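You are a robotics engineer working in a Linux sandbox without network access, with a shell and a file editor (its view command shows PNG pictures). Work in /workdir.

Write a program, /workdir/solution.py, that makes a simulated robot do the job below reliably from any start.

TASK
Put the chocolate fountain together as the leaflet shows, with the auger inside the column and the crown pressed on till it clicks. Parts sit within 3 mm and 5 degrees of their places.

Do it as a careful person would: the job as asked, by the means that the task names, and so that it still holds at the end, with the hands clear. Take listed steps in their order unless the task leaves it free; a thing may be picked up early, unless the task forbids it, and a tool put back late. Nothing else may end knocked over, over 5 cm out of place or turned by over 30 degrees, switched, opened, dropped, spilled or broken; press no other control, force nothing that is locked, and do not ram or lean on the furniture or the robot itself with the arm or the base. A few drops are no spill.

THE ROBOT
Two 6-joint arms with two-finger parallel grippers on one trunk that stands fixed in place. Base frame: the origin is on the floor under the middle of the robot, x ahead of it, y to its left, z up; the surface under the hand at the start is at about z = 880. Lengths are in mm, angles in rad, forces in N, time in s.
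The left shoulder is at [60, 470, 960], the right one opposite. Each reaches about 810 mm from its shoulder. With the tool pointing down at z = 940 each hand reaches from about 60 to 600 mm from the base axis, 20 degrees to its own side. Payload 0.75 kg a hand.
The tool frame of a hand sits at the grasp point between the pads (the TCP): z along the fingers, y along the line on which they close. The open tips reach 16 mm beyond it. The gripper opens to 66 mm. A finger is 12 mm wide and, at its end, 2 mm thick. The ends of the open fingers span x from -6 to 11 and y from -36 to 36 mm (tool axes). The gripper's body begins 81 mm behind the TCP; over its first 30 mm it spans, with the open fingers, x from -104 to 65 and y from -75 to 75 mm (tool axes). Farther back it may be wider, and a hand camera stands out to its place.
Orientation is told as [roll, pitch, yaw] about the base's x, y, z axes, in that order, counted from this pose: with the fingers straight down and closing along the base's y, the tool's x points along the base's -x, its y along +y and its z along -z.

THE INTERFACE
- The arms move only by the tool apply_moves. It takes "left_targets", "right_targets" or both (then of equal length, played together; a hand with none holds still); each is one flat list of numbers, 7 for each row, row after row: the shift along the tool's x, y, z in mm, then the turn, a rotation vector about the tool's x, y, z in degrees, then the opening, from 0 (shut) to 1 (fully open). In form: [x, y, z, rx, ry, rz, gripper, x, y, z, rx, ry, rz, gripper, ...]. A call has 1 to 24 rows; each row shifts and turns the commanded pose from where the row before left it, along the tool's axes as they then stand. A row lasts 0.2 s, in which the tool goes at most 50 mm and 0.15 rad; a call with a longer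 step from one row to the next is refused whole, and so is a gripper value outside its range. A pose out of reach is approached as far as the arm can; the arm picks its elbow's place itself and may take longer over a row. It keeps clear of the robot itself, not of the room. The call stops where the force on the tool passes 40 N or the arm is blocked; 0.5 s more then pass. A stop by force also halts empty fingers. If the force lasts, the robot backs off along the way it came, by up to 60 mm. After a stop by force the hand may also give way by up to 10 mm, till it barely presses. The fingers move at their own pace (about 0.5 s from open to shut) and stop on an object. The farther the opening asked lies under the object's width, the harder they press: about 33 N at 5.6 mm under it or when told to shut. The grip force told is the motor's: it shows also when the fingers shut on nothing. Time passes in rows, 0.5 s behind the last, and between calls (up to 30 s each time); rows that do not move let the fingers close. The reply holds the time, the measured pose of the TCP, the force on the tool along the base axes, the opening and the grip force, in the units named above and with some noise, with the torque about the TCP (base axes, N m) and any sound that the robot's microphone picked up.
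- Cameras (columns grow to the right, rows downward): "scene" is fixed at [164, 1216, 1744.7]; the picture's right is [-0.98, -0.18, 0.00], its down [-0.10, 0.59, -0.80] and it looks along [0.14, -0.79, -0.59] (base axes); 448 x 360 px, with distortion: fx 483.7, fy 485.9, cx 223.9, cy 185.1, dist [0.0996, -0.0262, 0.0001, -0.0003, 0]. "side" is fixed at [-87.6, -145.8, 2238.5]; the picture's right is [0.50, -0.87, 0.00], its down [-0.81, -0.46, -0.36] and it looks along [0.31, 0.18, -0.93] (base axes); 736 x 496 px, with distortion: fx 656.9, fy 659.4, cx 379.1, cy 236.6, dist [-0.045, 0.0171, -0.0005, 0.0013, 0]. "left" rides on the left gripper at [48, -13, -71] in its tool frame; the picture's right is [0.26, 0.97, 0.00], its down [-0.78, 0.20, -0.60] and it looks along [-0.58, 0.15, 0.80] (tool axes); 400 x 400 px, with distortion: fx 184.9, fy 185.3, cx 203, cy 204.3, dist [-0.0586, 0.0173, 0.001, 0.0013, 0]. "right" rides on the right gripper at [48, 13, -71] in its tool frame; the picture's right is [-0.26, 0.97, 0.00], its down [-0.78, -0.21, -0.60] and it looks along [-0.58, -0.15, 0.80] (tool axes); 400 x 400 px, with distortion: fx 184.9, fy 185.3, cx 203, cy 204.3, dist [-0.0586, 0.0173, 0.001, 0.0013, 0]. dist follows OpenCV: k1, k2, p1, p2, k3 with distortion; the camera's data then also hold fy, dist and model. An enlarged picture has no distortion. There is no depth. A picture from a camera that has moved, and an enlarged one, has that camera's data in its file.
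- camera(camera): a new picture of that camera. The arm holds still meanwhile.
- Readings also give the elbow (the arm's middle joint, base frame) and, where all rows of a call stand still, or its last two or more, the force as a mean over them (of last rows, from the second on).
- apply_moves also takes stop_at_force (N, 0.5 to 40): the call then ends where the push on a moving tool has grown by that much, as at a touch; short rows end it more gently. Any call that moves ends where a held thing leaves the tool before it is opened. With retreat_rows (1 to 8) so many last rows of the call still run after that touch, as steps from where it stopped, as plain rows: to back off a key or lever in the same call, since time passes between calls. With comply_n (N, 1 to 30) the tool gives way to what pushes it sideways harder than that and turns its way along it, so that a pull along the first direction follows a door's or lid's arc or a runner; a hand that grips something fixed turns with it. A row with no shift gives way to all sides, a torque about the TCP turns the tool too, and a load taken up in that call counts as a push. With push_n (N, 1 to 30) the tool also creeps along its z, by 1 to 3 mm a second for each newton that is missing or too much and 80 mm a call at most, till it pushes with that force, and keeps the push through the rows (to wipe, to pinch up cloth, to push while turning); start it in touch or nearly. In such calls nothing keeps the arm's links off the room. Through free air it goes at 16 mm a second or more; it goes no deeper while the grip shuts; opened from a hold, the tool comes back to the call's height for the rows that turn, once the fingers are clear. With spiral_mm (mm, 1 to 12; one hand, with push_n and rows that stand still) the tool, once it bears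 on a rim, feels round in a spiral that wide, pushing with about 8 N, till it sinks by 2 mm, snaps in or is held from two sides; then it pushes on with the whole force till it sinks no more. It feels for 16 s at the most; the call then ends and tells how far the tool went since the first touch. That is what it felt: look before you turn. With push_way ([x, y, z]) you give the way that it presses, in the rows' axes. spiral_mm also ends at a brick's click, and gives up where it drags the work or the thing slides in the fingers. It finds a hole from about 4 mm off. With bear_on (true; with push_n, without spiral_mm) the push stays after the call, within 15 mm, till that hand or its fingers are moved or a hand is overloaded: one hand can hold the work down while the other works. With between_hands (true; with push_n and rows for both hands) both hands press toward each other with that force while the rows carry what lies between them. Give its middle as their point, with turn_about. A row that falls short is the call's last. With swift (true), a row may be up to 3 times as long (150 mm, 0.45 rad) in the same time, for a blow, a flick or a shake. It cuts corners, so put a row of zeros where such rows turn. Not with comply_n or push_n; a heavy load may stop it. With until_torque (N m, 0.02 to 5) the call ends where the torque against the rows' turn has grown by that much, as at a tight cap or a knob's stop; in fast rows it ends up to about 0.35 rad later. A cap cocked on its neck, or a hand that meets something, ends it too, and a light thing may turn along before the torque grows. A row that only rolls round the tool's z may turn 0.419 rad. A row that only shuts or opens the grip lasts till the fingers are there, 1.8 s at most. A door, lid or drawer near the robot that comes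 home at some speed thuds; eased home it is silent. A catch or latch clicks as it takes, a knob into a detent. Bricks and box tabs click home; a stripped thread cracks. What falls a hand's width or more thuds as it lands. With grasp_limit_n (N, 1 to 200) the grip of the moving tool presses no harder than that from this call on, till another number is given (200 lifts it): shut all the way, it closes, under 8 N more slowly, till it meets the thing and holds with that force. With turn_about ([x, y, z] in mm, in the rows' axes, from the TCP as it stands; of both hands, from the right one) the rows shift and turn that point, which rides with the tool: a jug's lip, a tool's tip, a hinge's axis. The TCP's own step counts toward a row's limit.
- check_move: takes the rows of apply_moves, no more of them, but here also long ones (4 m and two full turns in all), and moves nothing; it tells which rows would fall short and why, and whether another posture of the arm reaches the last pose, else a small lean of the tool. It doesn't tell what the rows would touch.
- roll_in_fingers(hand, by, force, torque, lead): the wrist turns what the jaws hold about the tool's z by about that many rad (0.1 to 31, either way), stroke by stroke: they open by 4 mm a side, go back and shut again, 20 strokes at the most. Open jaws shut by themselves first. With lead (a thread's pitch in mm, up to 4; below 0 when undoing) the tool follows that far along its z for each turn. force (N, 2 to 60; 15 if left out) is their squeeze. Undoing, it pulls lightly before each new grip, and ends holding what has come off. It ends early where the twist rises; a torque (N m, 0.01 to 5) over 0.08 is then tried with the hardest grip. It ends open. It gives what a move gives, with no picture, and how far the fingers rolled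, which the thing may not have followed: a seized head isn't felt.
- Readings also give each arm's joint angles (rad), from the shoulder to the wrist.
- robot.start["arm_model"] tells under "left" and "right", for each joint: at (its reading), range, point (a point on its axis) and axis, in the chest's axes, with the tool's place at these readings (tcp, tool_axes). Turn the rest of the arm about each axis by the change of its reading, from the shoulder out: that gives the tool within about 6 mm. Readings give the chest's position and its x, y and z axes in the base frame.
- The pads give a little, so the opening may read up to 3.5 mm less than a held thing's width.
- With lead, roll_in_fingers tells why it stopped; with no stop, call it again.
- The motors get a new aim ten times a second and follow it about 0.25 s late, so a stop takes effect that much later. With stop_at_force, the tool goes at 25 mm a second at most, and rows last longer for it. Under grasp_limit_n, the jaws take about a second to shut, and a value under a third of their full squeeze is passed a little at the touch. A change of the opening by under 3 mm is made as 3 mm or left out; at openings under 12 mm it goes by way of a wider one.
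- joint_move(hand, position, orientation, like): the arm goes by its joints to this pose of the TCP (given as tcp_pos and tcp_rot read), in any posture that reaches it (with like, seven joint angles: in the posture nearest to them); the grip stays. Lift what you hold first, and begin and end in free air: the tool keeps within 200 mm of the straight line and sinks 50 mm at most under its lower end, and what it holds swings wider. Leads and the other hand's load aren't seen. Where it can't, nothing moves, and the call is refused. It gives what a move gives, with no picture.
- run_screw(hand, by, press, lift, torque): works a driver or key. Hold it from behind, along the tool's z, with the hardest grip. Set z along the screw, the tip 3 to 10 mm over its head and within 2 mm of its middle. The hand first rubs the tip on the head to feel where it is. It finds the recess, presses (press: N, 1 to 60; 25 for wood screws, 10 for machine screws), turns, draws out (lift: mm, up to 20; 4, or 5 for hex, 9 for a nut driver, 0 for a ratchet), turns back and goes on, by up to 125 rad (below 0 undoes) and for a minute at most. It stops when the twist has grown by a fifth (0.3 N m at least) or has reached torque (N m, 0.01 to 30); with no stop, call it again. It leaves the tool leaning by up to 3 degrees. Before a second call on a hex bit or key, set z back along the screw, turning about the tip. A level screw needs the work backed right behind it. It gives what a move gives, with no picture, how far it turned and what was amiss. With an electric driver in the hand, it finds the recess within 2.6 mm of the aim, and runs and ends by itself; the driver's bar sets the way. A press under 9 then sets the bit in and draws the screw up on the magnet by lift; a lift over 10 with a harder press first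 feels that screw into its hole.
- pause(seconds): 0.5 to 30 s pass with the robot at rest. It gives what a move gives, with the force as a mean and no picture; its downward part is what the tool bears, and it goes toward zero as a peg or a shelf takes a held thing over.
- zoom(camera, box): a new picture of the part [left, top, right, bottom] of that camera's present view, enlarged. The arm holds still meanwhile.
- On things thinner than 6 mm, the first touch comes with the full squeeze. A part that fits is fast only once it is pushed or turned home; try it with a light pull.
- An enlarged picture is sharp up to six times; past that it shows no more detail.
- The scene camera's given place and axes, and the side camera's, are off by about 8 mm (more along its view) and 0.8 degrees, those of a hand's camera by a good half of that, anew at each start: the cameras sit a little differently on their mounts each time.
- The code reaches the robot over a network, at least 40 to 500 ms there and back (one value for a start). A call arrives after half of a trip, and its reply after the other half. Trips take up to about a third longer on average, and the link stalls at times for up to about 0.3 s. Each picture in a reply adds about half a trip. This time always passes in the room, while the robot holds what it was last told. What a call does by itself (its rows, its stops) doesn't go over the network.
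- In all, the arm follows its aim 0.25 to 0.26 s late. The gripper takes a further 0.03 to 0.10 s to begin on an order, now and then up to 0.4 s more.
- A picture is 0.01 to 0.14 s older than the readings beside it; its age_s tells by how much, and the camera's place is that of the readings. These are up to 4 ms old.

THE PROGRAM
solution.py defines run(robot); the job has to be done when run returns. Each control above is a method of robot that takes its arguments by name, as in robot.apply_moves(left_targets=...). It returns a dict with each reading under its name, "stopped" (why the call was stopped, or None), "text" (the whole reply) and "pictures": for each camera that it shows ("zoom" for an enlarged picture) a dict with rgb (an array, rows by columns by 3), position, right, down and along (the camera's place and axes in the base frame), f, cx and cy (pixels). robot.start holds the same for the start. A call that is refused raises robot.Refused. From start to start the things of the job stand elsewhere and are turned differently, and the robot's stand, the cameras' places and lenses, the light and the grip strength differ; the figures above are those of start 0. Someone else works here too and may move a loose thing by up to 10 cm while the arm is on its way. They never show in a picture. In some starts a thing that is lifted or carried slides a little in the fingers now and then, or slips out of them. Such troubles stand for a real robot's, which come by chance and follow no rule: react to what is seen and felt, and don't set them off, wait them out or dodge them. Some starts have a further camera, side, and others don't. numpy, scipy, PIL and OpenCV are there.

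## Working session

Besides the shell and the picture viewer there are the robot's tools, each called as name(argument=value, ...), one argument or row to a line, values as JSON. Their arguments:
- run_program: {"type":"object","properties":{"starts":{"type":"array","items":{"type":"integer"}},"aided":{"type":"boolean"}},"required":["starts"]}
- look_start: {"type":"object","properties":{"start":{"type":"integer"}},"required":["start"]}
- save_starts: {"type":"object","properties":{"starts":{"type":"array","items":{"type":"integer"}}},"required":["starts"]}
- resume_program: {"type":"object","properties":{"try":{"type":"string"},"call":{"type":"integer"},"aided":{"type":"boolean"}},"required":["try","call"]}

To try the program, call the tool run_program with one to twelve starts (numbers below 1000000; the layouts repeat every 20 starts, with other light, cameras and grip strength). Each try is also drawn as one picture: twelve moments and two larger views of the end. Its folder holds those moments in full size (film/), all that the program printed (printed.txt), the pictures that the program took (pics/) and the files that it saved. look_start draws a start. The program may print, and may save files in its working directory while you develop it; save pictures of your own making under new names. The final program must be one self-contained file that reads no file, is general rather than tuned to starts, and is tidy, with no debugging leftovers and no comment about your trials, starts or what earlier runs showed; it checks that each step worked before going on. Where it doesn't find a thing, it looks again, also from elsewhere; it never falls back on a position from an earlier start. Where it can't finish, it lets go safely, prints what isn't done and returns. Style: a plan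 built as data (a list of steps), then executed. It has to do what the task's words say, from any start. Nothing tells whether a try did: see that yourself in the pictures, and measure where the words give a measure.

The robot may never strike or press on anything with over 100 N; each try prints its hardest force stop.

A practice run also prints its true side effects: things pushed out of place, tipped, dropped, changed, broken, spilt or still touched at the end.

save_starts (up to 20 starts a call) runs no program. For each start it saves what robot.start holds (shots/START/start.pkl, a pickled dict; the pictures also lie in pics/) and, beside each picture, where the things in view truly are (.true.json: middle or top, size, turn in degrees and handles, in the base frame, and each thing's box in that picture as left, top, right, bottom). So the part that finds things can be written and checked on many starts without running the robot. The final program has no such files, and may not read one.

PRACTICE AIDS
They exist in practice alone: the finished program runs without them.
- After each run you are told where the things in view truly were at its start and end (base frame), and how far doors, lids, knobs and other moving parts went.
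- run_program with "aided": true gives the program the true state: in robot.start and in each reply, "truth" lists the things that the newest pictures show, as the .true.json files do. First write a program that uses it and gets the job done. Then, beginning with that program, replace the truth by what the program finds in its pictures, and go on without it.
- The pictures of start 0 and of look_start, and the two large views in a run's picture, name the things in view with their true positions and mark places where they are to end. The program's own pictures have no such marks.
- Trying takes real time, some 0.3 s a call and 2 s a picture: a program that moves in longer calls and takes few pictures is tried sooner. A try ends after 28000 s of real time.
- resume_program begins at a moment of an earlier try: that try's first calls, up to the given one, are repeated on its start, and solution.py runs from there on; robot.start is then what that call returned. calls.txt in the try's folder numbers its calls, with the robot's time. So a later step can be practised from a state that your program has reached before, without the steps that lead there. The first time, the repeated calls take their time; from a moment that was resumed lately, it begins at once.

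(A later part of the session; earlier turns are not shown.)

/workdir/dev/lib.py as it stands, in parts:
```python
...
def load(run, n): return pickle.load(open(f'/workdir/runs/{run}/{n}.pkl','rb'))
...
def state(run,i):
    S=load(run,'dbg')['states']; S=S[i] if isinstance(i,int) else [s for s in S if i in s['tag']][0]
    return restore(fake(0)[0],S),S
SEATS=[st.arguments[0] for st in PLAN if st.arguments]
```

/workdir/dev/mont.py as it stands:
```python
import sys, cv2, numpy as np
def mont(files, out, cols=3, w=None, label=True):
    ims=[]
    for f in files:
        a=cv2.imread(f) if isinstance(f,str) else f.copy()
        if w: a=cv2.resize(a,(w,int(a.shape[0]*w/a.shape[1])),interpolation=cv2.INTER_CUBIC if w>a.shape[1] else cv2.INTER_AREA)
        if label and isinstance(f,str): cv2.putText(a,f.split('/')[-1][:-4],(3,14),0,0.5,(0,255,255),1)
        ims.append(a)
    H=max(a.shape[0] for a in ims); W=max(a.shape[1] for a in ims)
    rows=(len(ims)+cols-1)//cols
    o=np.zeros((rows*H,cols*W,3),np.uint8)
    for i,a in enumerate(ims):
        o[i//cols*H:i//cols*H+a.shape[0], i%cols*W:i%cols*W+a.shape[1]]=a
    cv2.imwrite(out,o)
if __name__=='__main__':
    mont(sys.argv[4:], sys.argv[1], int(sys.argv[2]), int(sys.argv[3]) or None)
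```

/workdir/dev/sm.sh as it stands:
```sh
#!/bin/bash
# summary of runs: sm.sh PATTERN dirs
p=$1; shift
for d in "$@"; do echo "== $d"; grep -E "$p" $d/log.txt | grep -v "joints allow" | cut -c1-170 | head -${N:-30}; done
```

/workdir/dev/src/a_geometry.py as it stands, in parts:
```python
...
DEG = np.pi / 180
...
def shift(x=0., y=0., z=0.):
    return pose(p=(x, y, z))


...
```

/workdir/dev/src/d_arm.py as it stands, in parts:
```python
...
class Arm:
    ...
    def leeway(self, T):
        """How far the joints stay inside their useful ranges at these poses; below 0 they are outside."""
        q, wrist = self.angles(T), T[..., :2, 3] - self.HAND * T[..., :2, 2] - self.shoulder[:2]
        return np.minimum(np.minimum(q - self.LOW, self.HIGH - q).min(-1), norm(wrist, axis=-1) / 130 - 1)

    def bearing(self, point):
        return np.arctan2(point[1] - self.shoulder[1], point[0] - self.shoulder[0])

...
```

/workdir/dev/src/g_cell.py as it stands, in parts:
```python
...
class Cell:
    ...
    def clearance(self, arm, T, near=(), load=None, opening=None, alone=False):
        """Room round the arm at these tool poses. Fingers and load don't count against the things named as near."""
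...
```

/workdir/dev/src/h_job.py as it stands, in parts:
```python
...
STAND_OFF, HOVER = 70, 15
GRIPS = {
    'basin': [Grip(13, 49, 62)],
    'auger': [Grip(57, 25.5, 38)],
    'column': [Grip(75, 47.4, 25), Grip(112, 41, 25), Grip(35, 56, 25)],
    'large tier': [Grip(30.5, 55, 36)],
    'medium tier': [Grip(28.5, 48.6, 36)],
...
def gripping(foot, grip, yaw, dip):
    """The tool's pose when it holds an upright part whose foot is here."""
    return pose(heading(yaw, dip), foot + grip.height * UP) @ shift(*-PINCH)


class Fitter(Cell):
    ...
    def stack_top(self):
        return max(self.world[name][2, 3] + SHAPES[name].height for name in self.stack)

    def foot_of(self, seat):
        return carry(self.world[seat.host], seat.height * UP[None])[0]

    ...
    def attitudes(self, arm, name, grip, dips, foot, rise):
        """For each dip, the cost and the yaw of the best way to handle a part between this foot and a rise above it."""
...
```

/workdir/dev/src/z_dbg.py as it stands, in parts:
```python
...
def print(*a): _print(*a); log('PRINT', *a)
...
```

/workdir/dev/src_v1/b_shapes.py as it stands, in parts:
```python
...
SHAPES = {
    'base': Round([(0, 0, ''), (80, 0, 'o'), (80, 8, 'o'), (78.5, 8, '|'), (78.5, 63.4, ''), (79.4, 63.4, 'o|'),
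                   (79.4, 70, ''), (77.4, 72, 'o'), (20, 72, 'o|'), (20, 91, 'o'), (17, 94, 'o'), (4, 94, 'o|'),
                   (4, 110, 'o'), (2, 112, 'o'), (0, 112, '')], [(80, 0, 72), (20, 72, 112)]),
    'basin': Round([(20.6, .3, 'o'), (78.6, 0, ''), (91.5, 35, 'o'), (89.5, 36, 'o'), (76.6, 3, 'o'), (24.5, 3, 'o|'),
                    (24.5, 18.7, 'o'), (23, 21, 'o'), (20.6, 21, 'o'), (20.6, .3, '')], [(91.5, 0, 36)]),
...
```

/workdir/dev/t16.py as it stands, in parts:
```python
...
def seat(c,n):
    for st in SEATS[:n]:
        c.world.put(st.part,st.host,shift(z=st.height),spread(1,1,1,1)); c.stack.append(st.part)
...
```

```bash
cd /workdir/dev; cat s2.txt | cut -c1-260; cd ../runs; N=22 ../dev/sm.sh "LOWER|SLID|PRESS|TROUBLE" 016_start25 016_start26 016_start28 016_start30 016_start36 | cut -c1-110
```

```text
 0/40 ok 14s [] ['relay small tier', 'relay small tier']
 5/45 ok 11s [] ['relay column']
 6/46 ok 13s [] ['column cost 64']
 8/48 ok 20s [] ['relay small tier', 'relay small tier']
10/50 ok 18s [] ['relay small tier']
16/56 FAIL the small tier does not get onto its seat 38s [] ['moved medium tier [ 387. -209.]', 'moved medium tier [ 391. -271.]', 'relay medium tier', 'moved medium tier [ 395. -200.]', 'relay small tier', 'moved small tier [ 418. -274.]', 'relay small tier',
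17/57 ok 9s [] ['large tier cost 45']
 0/60 ok 9s [] ['relay small tier']
 5/65 ok 10s [] ['relay column']
 6/66 ok 10s [] ['column cost 64']
 8/68 ok 14s [] ['relay small tier']
10/70 ok 12s [] ['relay small tier']
16/76 FAIL the auger does not get onto its seat 8s ['no arm can bring the auger to its seat'] ['moved auger [443. 354.]', 'moved auger [485. 270.]']
17/77 ok 10s [] ['large tier cost 45']
19/79 FAIL the auger does not get onto its seat 9s ['no arm can bring the auger to its seat'] ['moved auger [360. 200.]', 'moved auger [440. 235.]']
 0/80 ok 22s [] ['relay small tier', 'relay crown']
 5/85 ok 14s [] ['relay column']
 6/86 ok 10s [] ['column cost 64']
 8/88 ok 15s [] ['relay small tier']
10/90 ok 11s [] ['relay small tier']
16/96 ok 10s [] ['relay small tier']
17/97 ok 13s [] ['large tier cost 45']
19/99 ok 10s [] ['relay small tier']
 0/100 ok 11s [] ['relay small tier']
 5/105 ok 9s [] ['relay column']
 6/106 ok 11s [] ['column cost 64']
 8/108 ok 27s [] ['relay small tier', 'relay small tier', 'relay small tier', 'relay small tier', 'relay small tier']
10/110 ok 13s [] ['relay small tier', 'relay small tier']
16/116 ok 9s [] ['relay small tier']
17/117 ok 8s [] ['large tier cost 45']
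19/119 ok 11s [] ['relay small tier']
 0/120 ok 13s [] ['relay small tier']
 5/125 ok 12s [] ['relay column']
 6/126 ok 8s [] ['column cost 64']
 8/128 ok 20s [] ['relay small tier', 'relay small tier', 'relay small tier', 'relay small tier']
10/130 ok 10s [] ['relay small tier']
16/136 ok 9s [] ['relay small tier']
17/137 ok 12s [] ['large tier cost 45']
19/139 ok 14s [] ['relay small tier']
== 016_start25
 135.7 c90  SLID basin [ 4.05 -0.33  5.92] 0.6deg
 156.5 c110 LOWER basin [ 0.17  0.07 27.91] lean 0.3 -> [ 0.7  -0.19  0.68] lean 0.2
 210.3 c149 LOWER auger [-0.04 -0.18 21.69] lean 0.1 -> [-0.58  0.21 -0.32] lean 0.2
 300.8 c217 LOWER column [ 0.18 -0.21 21.09] lean 0.1 -> [ 0.02 -0.27  1.01] lean 0.7
 389.5 c280 LOWER large tier [-0.45  0.22 45.59] lean 0.2 -> [0.55 0.1  0.67] lean 0.3
 454.1 c323 LOWER medium tier [-0.5   0.03 43.21] lean 0.2 -> [ 0.33 -0.14  1.  ] lean 0.4
 521.5 c370 LOWER small tier [ 0.55 -0.27 46.3 ] lean 0.1 -> [0.64 0.26 0.88] lean 0.5
 587.1 c416 LOWER crown [ 0.38 -0.36 16.57] lean 0.2 -> [0.8  0.04 1.4 ] lean 0.1
 610.7 c433 PRESS [ 0.5  0.7 -3. ] [-1.6, -0.5, 19.8] True
== 016_start26
 123.8 c104 LOWER basin [ 0.2   0.12 26.07] lean 0.3 -> [ 0.48 -0.39  0.84] lean 0.1
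 151.9 c123 SLID auger [ 2.81 -0.32  1.53] 0.4deg
 167.8 c143 LOWER auger [ 0.02 -0.15 20.52] lean 0.1 -> [-0.   -0.01  0.74] lean 1.4
 227.5 c198 LOWER column [-0.1   0.33 21.49] lean 0.2 -> [ 0.68 -0.39 22.11] lean 0.2
 238.6 c211 LOWER column [-0.15  0.37 20.99] lean 0.1 -> [ 0.39 -0.4   0.63] lean 0.3
 298.1 c257 LOWER large tier [ 0.05  0.01 45.64] lean 0.3 -> [ 0.38 -0.27  0.32] lean 0.2
 356.0 c311 LOWER medium tier [-0.73  1.48 43.32] lean 0.3 -> [0.18 0.56 0.87] lean 0.4
 394.7 c333 SLID small tier [3.85 0.08 3.84] 0.7deg
 412.0 c353 LOWER small tier [ 0.21 -0.58 45.85] lean 0.3 -> [-0.22  0.19  0.64] lean 0.3
 453.4 c388 LOWER crown [ 0.17 -0.23 16.58] lean 0.3 -> [0.36 0.42 0.55] lean 0.6
 471.4 c404 PRESS [ 0.6  0.4 -1.4] [2.3, 2.7, 22.9] True
== 016_start28
 106.7 c103 LOWER basin [-0.4  -0.47 25.13] lean 0.3 -> [-0.29  0.42  3.23] lean 0.3
 119.0 c120 LOWER basin [ 0.5  -0.49 29.04] lean 0.4 -> [-0.2   0.41  1.07] lean 0.1
 158.3 c161 LOWER auger [ 0.44  0.48 25.3 ] lean 0.2 -> [-0.47  0.22 -0.11] lean 0.5
 224.9 c227 LOWER column [ 0.52 -1.71 22.48] lean 0.3 -> [0.3  0.68 0.77] lean 0.2
 281.5 c283 LOWER large tier [-1.27  0.21 43.3 ] lean 0.5 -> [ 0.35 -1.05 40.23] lean 0.7
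 297.3 c303 LOWER large tier [-0.17  0.58 43.14] lean 0.3 -> [0.05 0.46 0.26] lean 0.1
 354.0 c346 LOWER medium tier [ 0.27  0.02 43.59] lean 0.1 -> [0.52 0.09 0.95] lean 0.6
 431.9 c405 LOWER small tier [-0.57 -0.18 47.13] lean 0.2 -> [-0.17  0.88  0.62] lean 0.2
 482.6 c450 LOWER crown [ 0.3   0.51 17.58] lean 0.2 -> [0.38 0.06 0.37] lean 0.4
 495.7 c463 PRESS [-0.5  0.2 -1.2] [0.0, -0.5, 18.0] True
== 016_start30
 119.2 c98  LOWER basin [-0.43 -0.22 26.27] lean 0.2 -> [ 0.55  0.37 17.07] lean 0.3
 133.5 c115 LOWER basin [-0.26 -0.53 29.37] lean 0.2 -> [ 0.53 -0.57  0.66] lean 0.1
 177.0 c154 LOWER auger [-0.32 -0.24 22.46] lean 0.3 -> [ 0.64 -0.71 14.71] lean 0.2
 194.6 c178 LOWER auger [ 1.04  0.55 23.71] lean 0.3 -> [-0.38  0.13  0.57] lean 0.7
 215.7 c193 SLID column [11.46 -0.02  5.83] 0.1deg
 257.5 c239 LOWER column [-0.14 -0.2  21.45] lean 0.3 -> [0.22 0.38 0.76] lean 0.2
 329.5 c294 LOWER large tier [-0.06 -0.09 44.75] lean 0.2 -> [ 0.44 -0.28  0.17] lean 0.2
 401.8 c351 LOWER medium tier [-0.11  0.47 42.98] lean 0.3 -> [ 0.01 -0.01  0.9 ] lean 0.5
 489.6 c412 LOWER small tier [ 0.15  0.14 44.93] lean 0.2 -> [-0.11 -0.46  0.52] lean 0.2
 543.1 c453 LOWER crown [ 0.28 -0.08 15.99] lean 0.3 -> [ 0.3  -0.44  0.33] lean 0.3
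 556.1 c464 PRESS [ 0.5  0.1 -1.3] [-3.5, 3.8, 14.9] True
== 016_start36
 217.1 c148 LOWER basin [ 0.45  0.06 25.54] lean 0.2 -> [ 0.43 -0.64  0.6 ] lean 0.1
 277.5 c190 LOWER auger [ 0.65 -0.06 23.37] lean 0.2 -> [-0.31  0.06 -0.6 ] lean 0.1
 303.5 c203 TROUBLE the left arm stopped: stopped in row 8 (left hand): the held thing left the tool; the comm
 308.2 c208 SLID column [ 6.83 -1.92  4.85] 5.4deg
 404.5 c276 LOWER column [-1.15 -0.22 20.34] lean 0.6 -> [ 0.91 -0.47  0.99] lean 0.2
 499.5 c336 LOWER large tier [ 0.21  0.54 45.36] lean 0.1 -> [ 0.37 -1.16  0.43] lean 0.2
 581.7 c388 LOWER medium tier [ 1.2   0.64 43.03] lean 0.2 -> [ 0.4  -0.29 41.94] lean 0.1
 602.0 c403 LOWER medium tier [-0.27 -0.11 43.56] lean 0.1 -> [ 0.05 -0.58  0.68] lean 0.1
 717.9 c468 LOWER small tier [-0.57  0.26 46.98] lean 0.4 -> [ 0.28 -0.69  0.94] lean 0.5
 799.5 c520 LOWER crown [-2.98 -0.03 13.51] lean 0.7 -> [0.41 0.46 0.5 ] lean 0.3
 818.6 c532 PRESS [-0.6  0.2 -1.3] [0.9, 0.0, 12.9] True
```

```bash
cd /workdir/dev; cat > t17.py <<'EOF'
from lib import *
c,S=state('016_start37','no arm'); seat=SEATS[3]; name=seat.part
start,end=c.world[name][:3,3],c.foot_of(seat); rise=c.stack_top()+HOVER-end[2]; print(start,end,c.site,c.vacant)
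g=GRIPS[name][0]; dips=(g.dip+np.arange(-20,29,4))*DEG; print(dips/DEG)
for a in c.arms:
    print(a.name,'pick',c.attitudes(a,name,g,dips,start,50)[0].round(),'\n   place',c.attitudes(a,name,g,dips,end,rise)[0].round())
    for v in c.vacant: print('   spot',v.round(),c.attitudes(a,name,g,dips,v,50)[0].round())
EOF
python t17.py; grep -E "cmd" ../runs/016_start26/log.txt | tail -14 | cut -c1-150
```

```text
[ 481.61 -138.21  882.95] [492.07  53.9  989.18] [494.64  53.51 878.13] [array([426.59, 368.1 , 884.9 ]), array([378.41, 227.29, 884.01]), array([675.63, 162.45, 880.78])]
[16. 20. 24. 28. 32. 36. 40. 44. 48. 52. 56. 60. 64.]
left pick [inf inf inf inf inf inf inf inf inf inf inf inf inf] 
   place [inf 29. 12.  6.  4.  5.  6.  6. 16. inf inf inf inf]
   spot [427. 368. 885.] [inf inf inf inf 19.  8.  5.  4.  3.  3.  3.  1.  0.]
   spot [378. 227. 884.] [inf 27. 11.  7.  5.  4.  4.  4.  3.  3.  3.  1.  0.]
   spot [676. 162. 881.] [inf 40. 17. 10. 10.  8.  7.  6.  5.  7. inf inf inf]
right pick [inf inf inf inf inf 32. 17.  8.  8.  7.  6.  5.  5.] 
   place [inf 29. 15. 11. inf inf inf inf inf inf inf inf inf]
   spot [427. 368. 885.] [inf inf inf inf inf inf inf inf inf inf inf inf inf]
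   spot [378. 227. 884.] [inf inf inf 51. inf inf inf inf inf inf inf inf inf]
   spot [676. 162. 881.] [inf inf inf inf inf inf inf inf inf inf inf inf inf]
 458.6 c392   cmd [ 493.01   -9.22 1142.43] [489.7, -7.2, 1149.6] [0.044, -0.916, 0.782] [-1.9, -1.1, 5.2] 53.1 None
 459.7 c393   cmd [ 493.52   -8.79 1139.43] [490.3, -6.3, 1149.7] [0.045, -0.923, 0.78] [1.2, 1.8, 10.9] 53.1 None
 460.7 c394   cmd [ 493.43   -9.26 1136.43] [490.1, -6.4, 1149.7] [0.047, -0.922, 0.78] [-0.6, -0.4, 10.2] 53.1 None
 461.8 c395   cmd [ 493.54   -9.64 1133.43] [489.9, -6.6, 1149.7] [0.047, -0.92, 0.782] [-2.1, -1.1, 8.8] 53.1 None
 462.9 c396   cmd [ 493.85   -9.81 1130.43] [490.0, -6.6, 1149.6] [0.049, -0.923, 0.782] [1.4, 3.2, 14.4] 53.1 None
 463.9 c397   cmd [ 494.06   -9.99 1127.43] [490.1, -6.8, 1149.6] [0.047, -0.916, 0.78] [-1.1, -0.4, 11.0] 53.1 None
 465.0 c398   cmd [ 494.18   -9.96 1124.43] [490.1, -6.8, 1149.6] [0.047, -0.919, 0.78] [2.8, 3.3, 14.7] 53.1 None
 466.1 c399   cmd [ 494.29   -9.93 1121.43] [490.1, -6.9, 1149.7] [0.047, -0.921, 0.78] [2.2, 1.8, 16.8] 53.1 None
 467.1 c400   cmd [ 494.4    -9.81 1118.43] [489.9, -7.1, 1149.6] [0.044, -0.918, 0.782] [-2.3, -2.0, 12.7] 53.1 None
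 468.2 c401   cmd [ 494.71   -9.48 1115.43] [489.8, -7.0, 1149.6] [0.044, -0.918, 0.782] [-0.2, 1.2, 17.1] 53.1 None
 469.2 c402   cmd [ 495.12   -9.25 1112.43] [489.9, -7.0, 1149.5] [0.054, -0.916, 0.776] [-1.2, 0.2, 17.4] 53.1 None
 470.3 c403   cmd [ 495.43   -9.03 1109.43] [490.0, -6.9, 1149.5] [0.047, -0.918, 0.782] [-1.6, 1.0, 19.6] 53.1 None
 471.4 c404   cmd [ 495.64   -8.9  1106.43] [490.4, -6.1, 1148.5] [0.045, -0.921, 0.784] [2.3, 2.7, 22.9] 53.1 snap
 473.8 c405   cmd [ 490.07   -8.36 1164.52] [490.1, -6.6, 1148.8] [0.043, -0.92, 0.783] [3.6, 2.4, 2.3] 53.1 None
```

```bash
cd /workdir/runs; grep -B4 -A22 -m1 TROUBLE 016_start36/log.txt | cut -c1-175; cd ../dev; cat > t18.py <<'EOF'
from lib import *
c,S=state('016_start37','no arm'); seat=SEATS[3]; name=seat.part
start,end=c.world[name][:3,3],c.foot_of(seat); rise=c.stack_top()+HOVER-end[2]
g=GRIPS[name][0]; a=c.right; sw=np.arange(-80,81,10); print(sw)
for foot,r,near,dips in ((start,50,['counter'],(24,28,32)),(end,rise,c.stack,(28,32,36))):
  for dip in dips:
    T=gripping(foot,g,a.bearing(foot)+sw*DEG,dip*DEG); grasp=inv(T)@shift(*foot)
    print(dip,'room',c.clearance(a,T,near,(name,grasp),66,True).round().astype(int),'\n   leeway',(100*np.minimum(a.leeway(T),a.leeway(shift(z=r)@T))).round().astype(int))
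EOF
python t18.py
```

```text
 295.5 c199   see#116 l column box 330 ok 0.63 n249 d [0.  0.2] [-0.   0.3 -0.2] chi 1 err [-2.9  5.6  1.1] lean 0.1/0
 298.4 c200   move l 1 to [520. 343. 968.] off [-0.5  0.2 -0.5] 0.4deg bias [-1  0 -2 -4 -1 -1] F [-4.1, 0.1, 0.7] w 66.0
 298.4 c201   see#117 l column box 399 ok 0.56 n224 d [-0.   0.1] [-0.2  0.1 -0.1] chi 0 err [-3.   5.7  1.1] lean 0.1/0
 303.5 c203 TEXT stopped in row 8 (left hand): the held thing left the tool; the commanded pose is now the measured one stopped in row 8 (left hand): the held thing left the t
 303.5 c203 TROUBLE the left arm stopped: stopped in row 8 (left hand): the held thing left the tool; the commanded pose is now the measured one
 303.5 c203   move l 1 to [ 521.  342. 1018.] off [ 0.2  0.4 -2.5] 0.5deg bias [-1  0 -2 -4 -1 -1] F [0.6, 0.4, -0.4] w 36.4
 303.5 c203 PRINT Taking stock: the left arm stopped: stopped in row 8 (left hand): the held thing left the tool; the commanded pose is now the measured one.
 306.9 c205   move l 1 to [ 522.  342. 1016.] off [-0.1 -0.  -0.2] 0.0deg bias [-1  0 -2 -4 -1 -1] F [1.1, 0.6, -0.2] w 36.4
 308.2 c206   move l 1 to [ 521.  342. 1018.] off [ 0.5  0.1 -2.5] 0.4deg bias [-1  0 -6 -5 -1 -1] F [5.9, 0.5, 0.5] w 36.4
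 308.2 c207   see#118 l column box 400 NO 0.29 n181 d [0.4 0.2] [0.2 1.  0.3] chi 1 err [ 4.2 -3.6 45.2] lean 0.5/7
 308.2 c208   see#119 l column box 400 ok 0.43 n182 d [-4.2  3.3] [-0.2 -2.4 -8.3] chi 3 err [ 8.7  0.4 36.5] lean 5.5/7
 308.2 c208 SLID column [ 6.83 -1.92  4.85] 5.4deg
 312.5 c209   move l 1 to [516. 338. 984.] off [ 4.4 -4.9 25.9] 3.6deg bias [ 4  2  8 21 10 20] F [2.7, -0.8, 18.0] w 36.4
 314.5 c210   move l 1 to [516. 338. 984.] off [ 3.  -3.  12.6] 2.0deg bias [ 5  6 11 30 13 28] F [3.3, -4.3, 21.8] w 36.0
 316.1 c211   move l 1 to [516. 338. 984.] off [ 2.6 -3.3 12. ] 1.7deg bias [ 6  9 14 38 16 38] F [5.8, -4.6, 25.2] w 36.0
 319.1 c212   move l 1 to [516. 338. 973.] off [ 4.3 -3.9 22.3] 2.9deg bias [ 6  9 14 38 16 38] F [4.3, -5.5, 36.3] w 36.0
 321.2 c213   cmd [519.38 349.65 972.96] [523.6, 342.5, 995.1] [0.117, -1.168, -0.826] [3.8, -2.4, 15.2] 36.0 None
 326.2 c215   move l 1 to [ 469.  382. 1011.] off [-10.    6.3 -27.9] 4.3deg bias [ 2  1 -3 29 -4  1] F [4.0, 0.9, -1.7] w 66.0
 326.2 c216   see#120 l column box 235 ok 0.66 n264 d [-1.5 -0.3] [-3.1  4.6  4.6] chi 28 err [-1.8  3.7 -0.1] lean 0.3/0
 326.2 c216 HOLD column left (75, 47.4, 25) cost 8 dip 25 yaws -45 -16 None at [520.12 345.36 884.92]
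 329.2 c217   move l 1 to [471. 394. 996.] off [  0.5   2.1 -14.1] 2.1deg bias [  0  -3 -17  -1  -4   1] F [-4.1, -1.3, 1.1] w 66.0
 329.2 c218   see#121 l column box 252 ok 0.68 n264 d [0.1 0.1] [-1.8  0.9  1.1] chi 2 err [-2.9  4.3  0.6] lean 0.2/0
 332.0 c219   move l 1 to [493. 372. 981.] off [-0.1  1.8 -2.8] 0.6deg bias [ -3  -5 -19  -5  -3   1] F [-4.3, 0.0, 0.3] w 66.0
 333.5 c220   move l 1 to [493. 372. 981.] off [-0.2 -0.2  4.4] 0.6deg bias [ -3  -5 -12  -3  -2   2] F [4.3, 0.9, -1.6] w 66.0
 334.8 c221   move l 1 to [493. 372. 981.] off [-0.3 -0.3 -2.3] 0.3deg bias [ -2  -3 -13  -6  -3   0] F [0.7, -1.0, 2.0] w 66.0
 334.8 c222   see#122 l column box 328 ok 0.71 n249 d [0.1 0. ] [-0.5  0.6  0.3] chi 1 err [-3.1  4.6  0.8] lean 0.2/0
 337.8 c223   move l 1 to [515. 351. 967.] off [-0.1  0.1 -0.3] 0.2deg bias [ -3  -4 -13  -6  -2   1] F [-4.7, 0.3, 0.5] w 66.0
[-80 -70 -60 -50 -40 -30 -20 -10   0  10  20  30  40  50  60  70  80]
24 room [-17 -11 -26 -26 -26 -22  -5 -10 -14 -14 -15 -10 -19 -24 -24 -24 -22] 
   leeway [ 32  43  53  62  59  36   5 -38 -94 -38   5  36  59  62  53  43  32]
28 room [-16 -11 -19 -19 -19 -19  -5  -4 -10 -10 -10  -8 -18 -18 -18 -18 -18] 
   leeway [ 35  46  55  63  65  47  20 -25 -94 -25  20  47  65  63  55  46  35]
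32 room [-15  -9 -12 -12 -12 -12  -4   0  -3  -3  -3  -2 -11 -17 -18 -18 -13] 
   leeway [ 37  48  57  65  61  43  25  -2 -94  -2  25  43  61  65  57  48  37]
28 room [17 17 17 17 17 17 17 17 17 17 17 17 17 17 17 17 17] 
   leeway [-30 -30 -30 -30 -30 -30  -3  14   8  14  -3 -30 -30 -30 -30 -30 -30]
32 room [21 21 21 21 21 21 21 21 21 21 21 21 21 21 21 21 22] 
   leeway [-30 -30 -30 -30 -30 -30 -30 -13  -4 -13 -30 -30 -30 -30 -30 -30 -30]
36 room [17 17 17 17 17 17 17 17 17 17 17 17 17 17 17 17 17] 
   leeway [-30 -30 -30 -30 -30 -30 -30 -30 -30 -30 -30 -30 -30 -30 -30 -30 -30]
```

View /workdir/runs/016_start37/film.png

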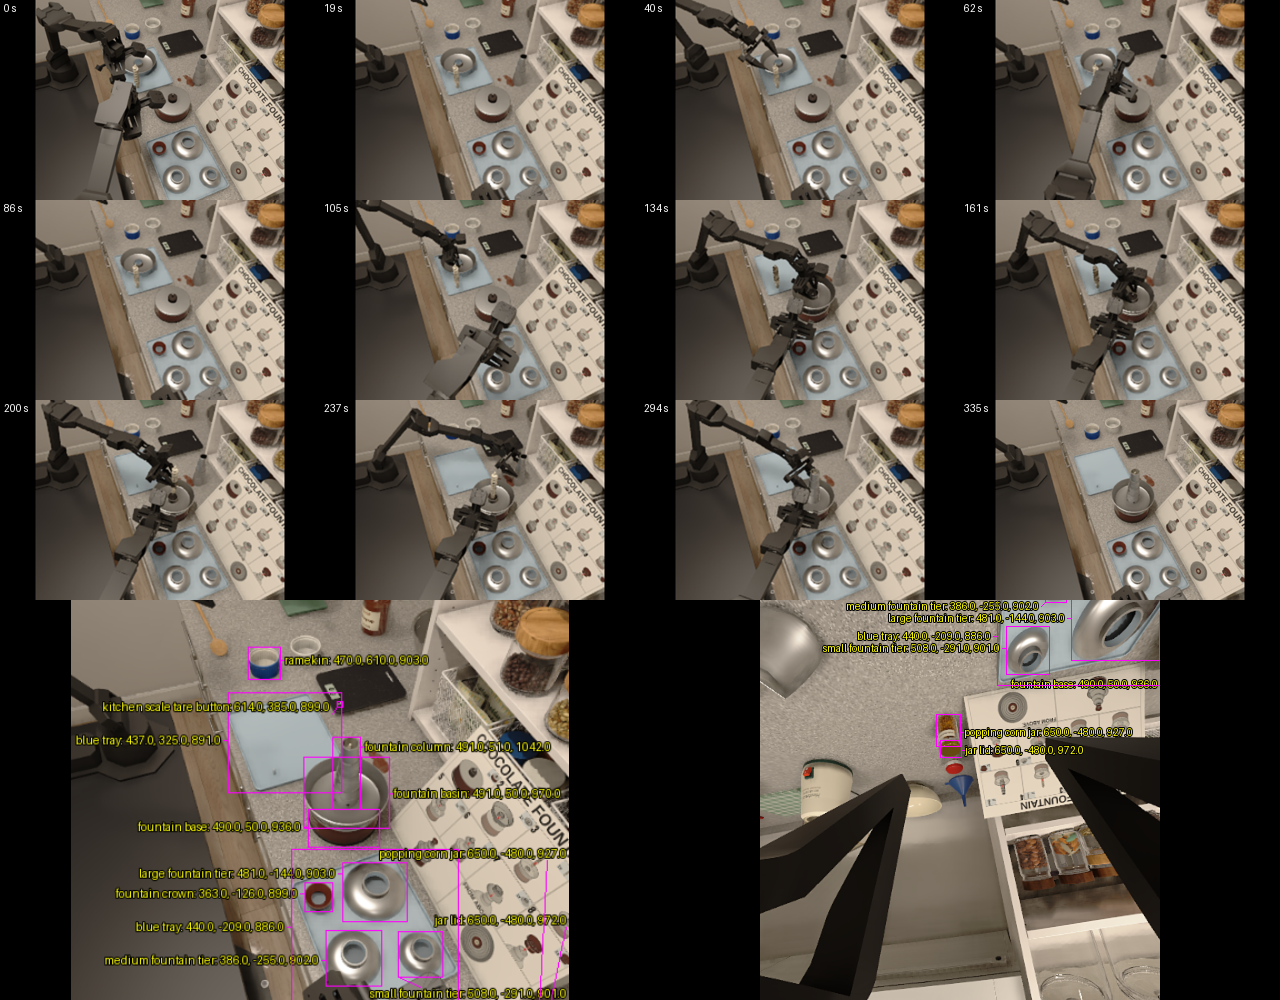

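```bash
cd /workdir/dev; cat > t19.py <<'EOF'
from lib import *
import collections
R=collections.defaultdict(list); Q=collections.defaultdict(list)
for run in sorted(glob.glob('/workdir/runs/01[56]_*')):
    last={}
    for s in load(os.path.basename(run),'dbg')['sees']:
        if s['name'] in SHAPES and s['parent']==s['arm']:
            if s['ok']:
                R[s['name']].append(s['support'])
                if s['name'] in last and s['support']<.85*last[s['name']]: Q[s['name']].append('%s#%d %.2f>%.2f'%(run[-7:],s['n'],last[s['name']],s['support']))
                last[s['name']]=s['support']
            else: Q[s['name']].append('NO %.2f'%(s['support'] or 0))
for n in R: print(n,len(R[n]),np.percentile(R[n],[0,2,10,50,90]),Q[n])
EOF
python t19.py; grep -B3 -A1 "SLID" ../runs/016_start30/log.txt ../runs/016_start26/log.txt -h | cut -c1-150
```

```text
basin 63 [0.45 0.47 0.56 0.64 0.69] ['NO 0.41']
auger 57 [0.5  0.54 0.63 0.73 0.77] []
column 106 [0.43 0.56 0.6  0.66 0.73] ['NO 0.39', 'NO 0.29']
large tier 65 [0.54 0.55 0.59 0.71 0.8 ] ['start15#215 0.81>0.65', 'start15#226 0.73>0.57', 'start26#232 0.85>0.70']
medium tier 54 [0.68 0.68 0.71 0.77 0.82] []
small tier 45 [0.69 0.69 0.7  0.76 0.84] ['NO 0.26']
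crown 44 [0.69 0.7  0.71 0.75 0.78] []
 215.7 c191   move l 1 to [ 621.  160. 1014.] off [-0.1 -1.3 -2.8] 0.4deg bias [  0   1 -10  -8  -5  -2] F [-0.5, 0.1, -5.2] w 46.4
 215.7 c192   see#130 l column box 400 NO 0.39 n183 d [-0.1 -0.1] [ 0.5 -0.8  0.1] chi 1 err [ 3.2  3.9 15.5] lean 0.3/0
 215.7 c193   see#131 l column box 400 ok 0.70 n184 d [0.1 0.1] [  0.   -0.6 -12.9] chi 5 err [3.4 3.2 2. ] lean 0.3/0
 215.7 c193 SLID column [11.46 -0.02  5.83] 0.1deg
 223.7 c195   move l 2 to [ 442.  106. 1235.] off [0.3 2.8 0.7] 0.6deg bias [-5 -1 -4 -4 -9 -9] F [5.1, -2.9, 2.2] w 46.4
--
 150.9 c121   move r 1 to [ 391. -109. 1070.] off [-3.9  2.8 -2.6] 0.7deg bias [ 1 -6  1 -1  1 -6] F [-2.6, -2.7, -1.2] w 66.0
 151.9 c122   move l 1 to [ 488.    3. 1071.] off [-0.3 -1.1  1.7] 0.3deg bias [  0  -1  -7 -11   5   1] F [5.8, -5.4, 0.0] w 23.8
 151.9 c123   see#57 l auger box 360 ok 0.57 n338 d [-0.3  0.3] [-0.4 -0.2 -3.6] chi 20 err [ 0.2 -0.  -0.2] lean 0.2/0
 151.9 c123 SLID auger [ 2.81 -0.32  1.53] 0.4deg
 151.9 c124   see#58 r basin box 289 ok 0.64 n283 d [ 0.3 -0.1] [ 0.4 -0.7  1.4] chi 5 err [-0.2 -0.6 -0.3] lean 0.1/0
--
 394.7 c331   move r 1 to [ 489.   -6. 1178.] off [-0.7  0.7  0.9] 0.2deg bias [-3 -3 -5 -7  1  0] F [6.9, 8.0, 4.3] w 41.6
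 394.7 c332   see#229 r small tier box 220 NO 0.26 n87 d [ 0.3 -0.5] [-0.7 -0.4 -0.5] chi 2 err [ 0.4 -2.   5. ] lean 0.2/1
 394.7 c333   see#230 r small tier box 220 ok 0.74 n93 d [-0.  -0.7] [ 0.7 -0.1 -5.4] chi 1 err [ 0.7 -1.6 -0.3] lean 0.8/1
 394.7 c333 SLID small tier [3.85 0.08 3.84] 0.7deg
 394.7 c334   see#231 l medium tier box 224 ok 0.66 n114 d [-0.   0.1] [ 0.5 -0.4  0.6] chi 1 err [ 1.  -1.  -1.5] lean 0.3/0
```

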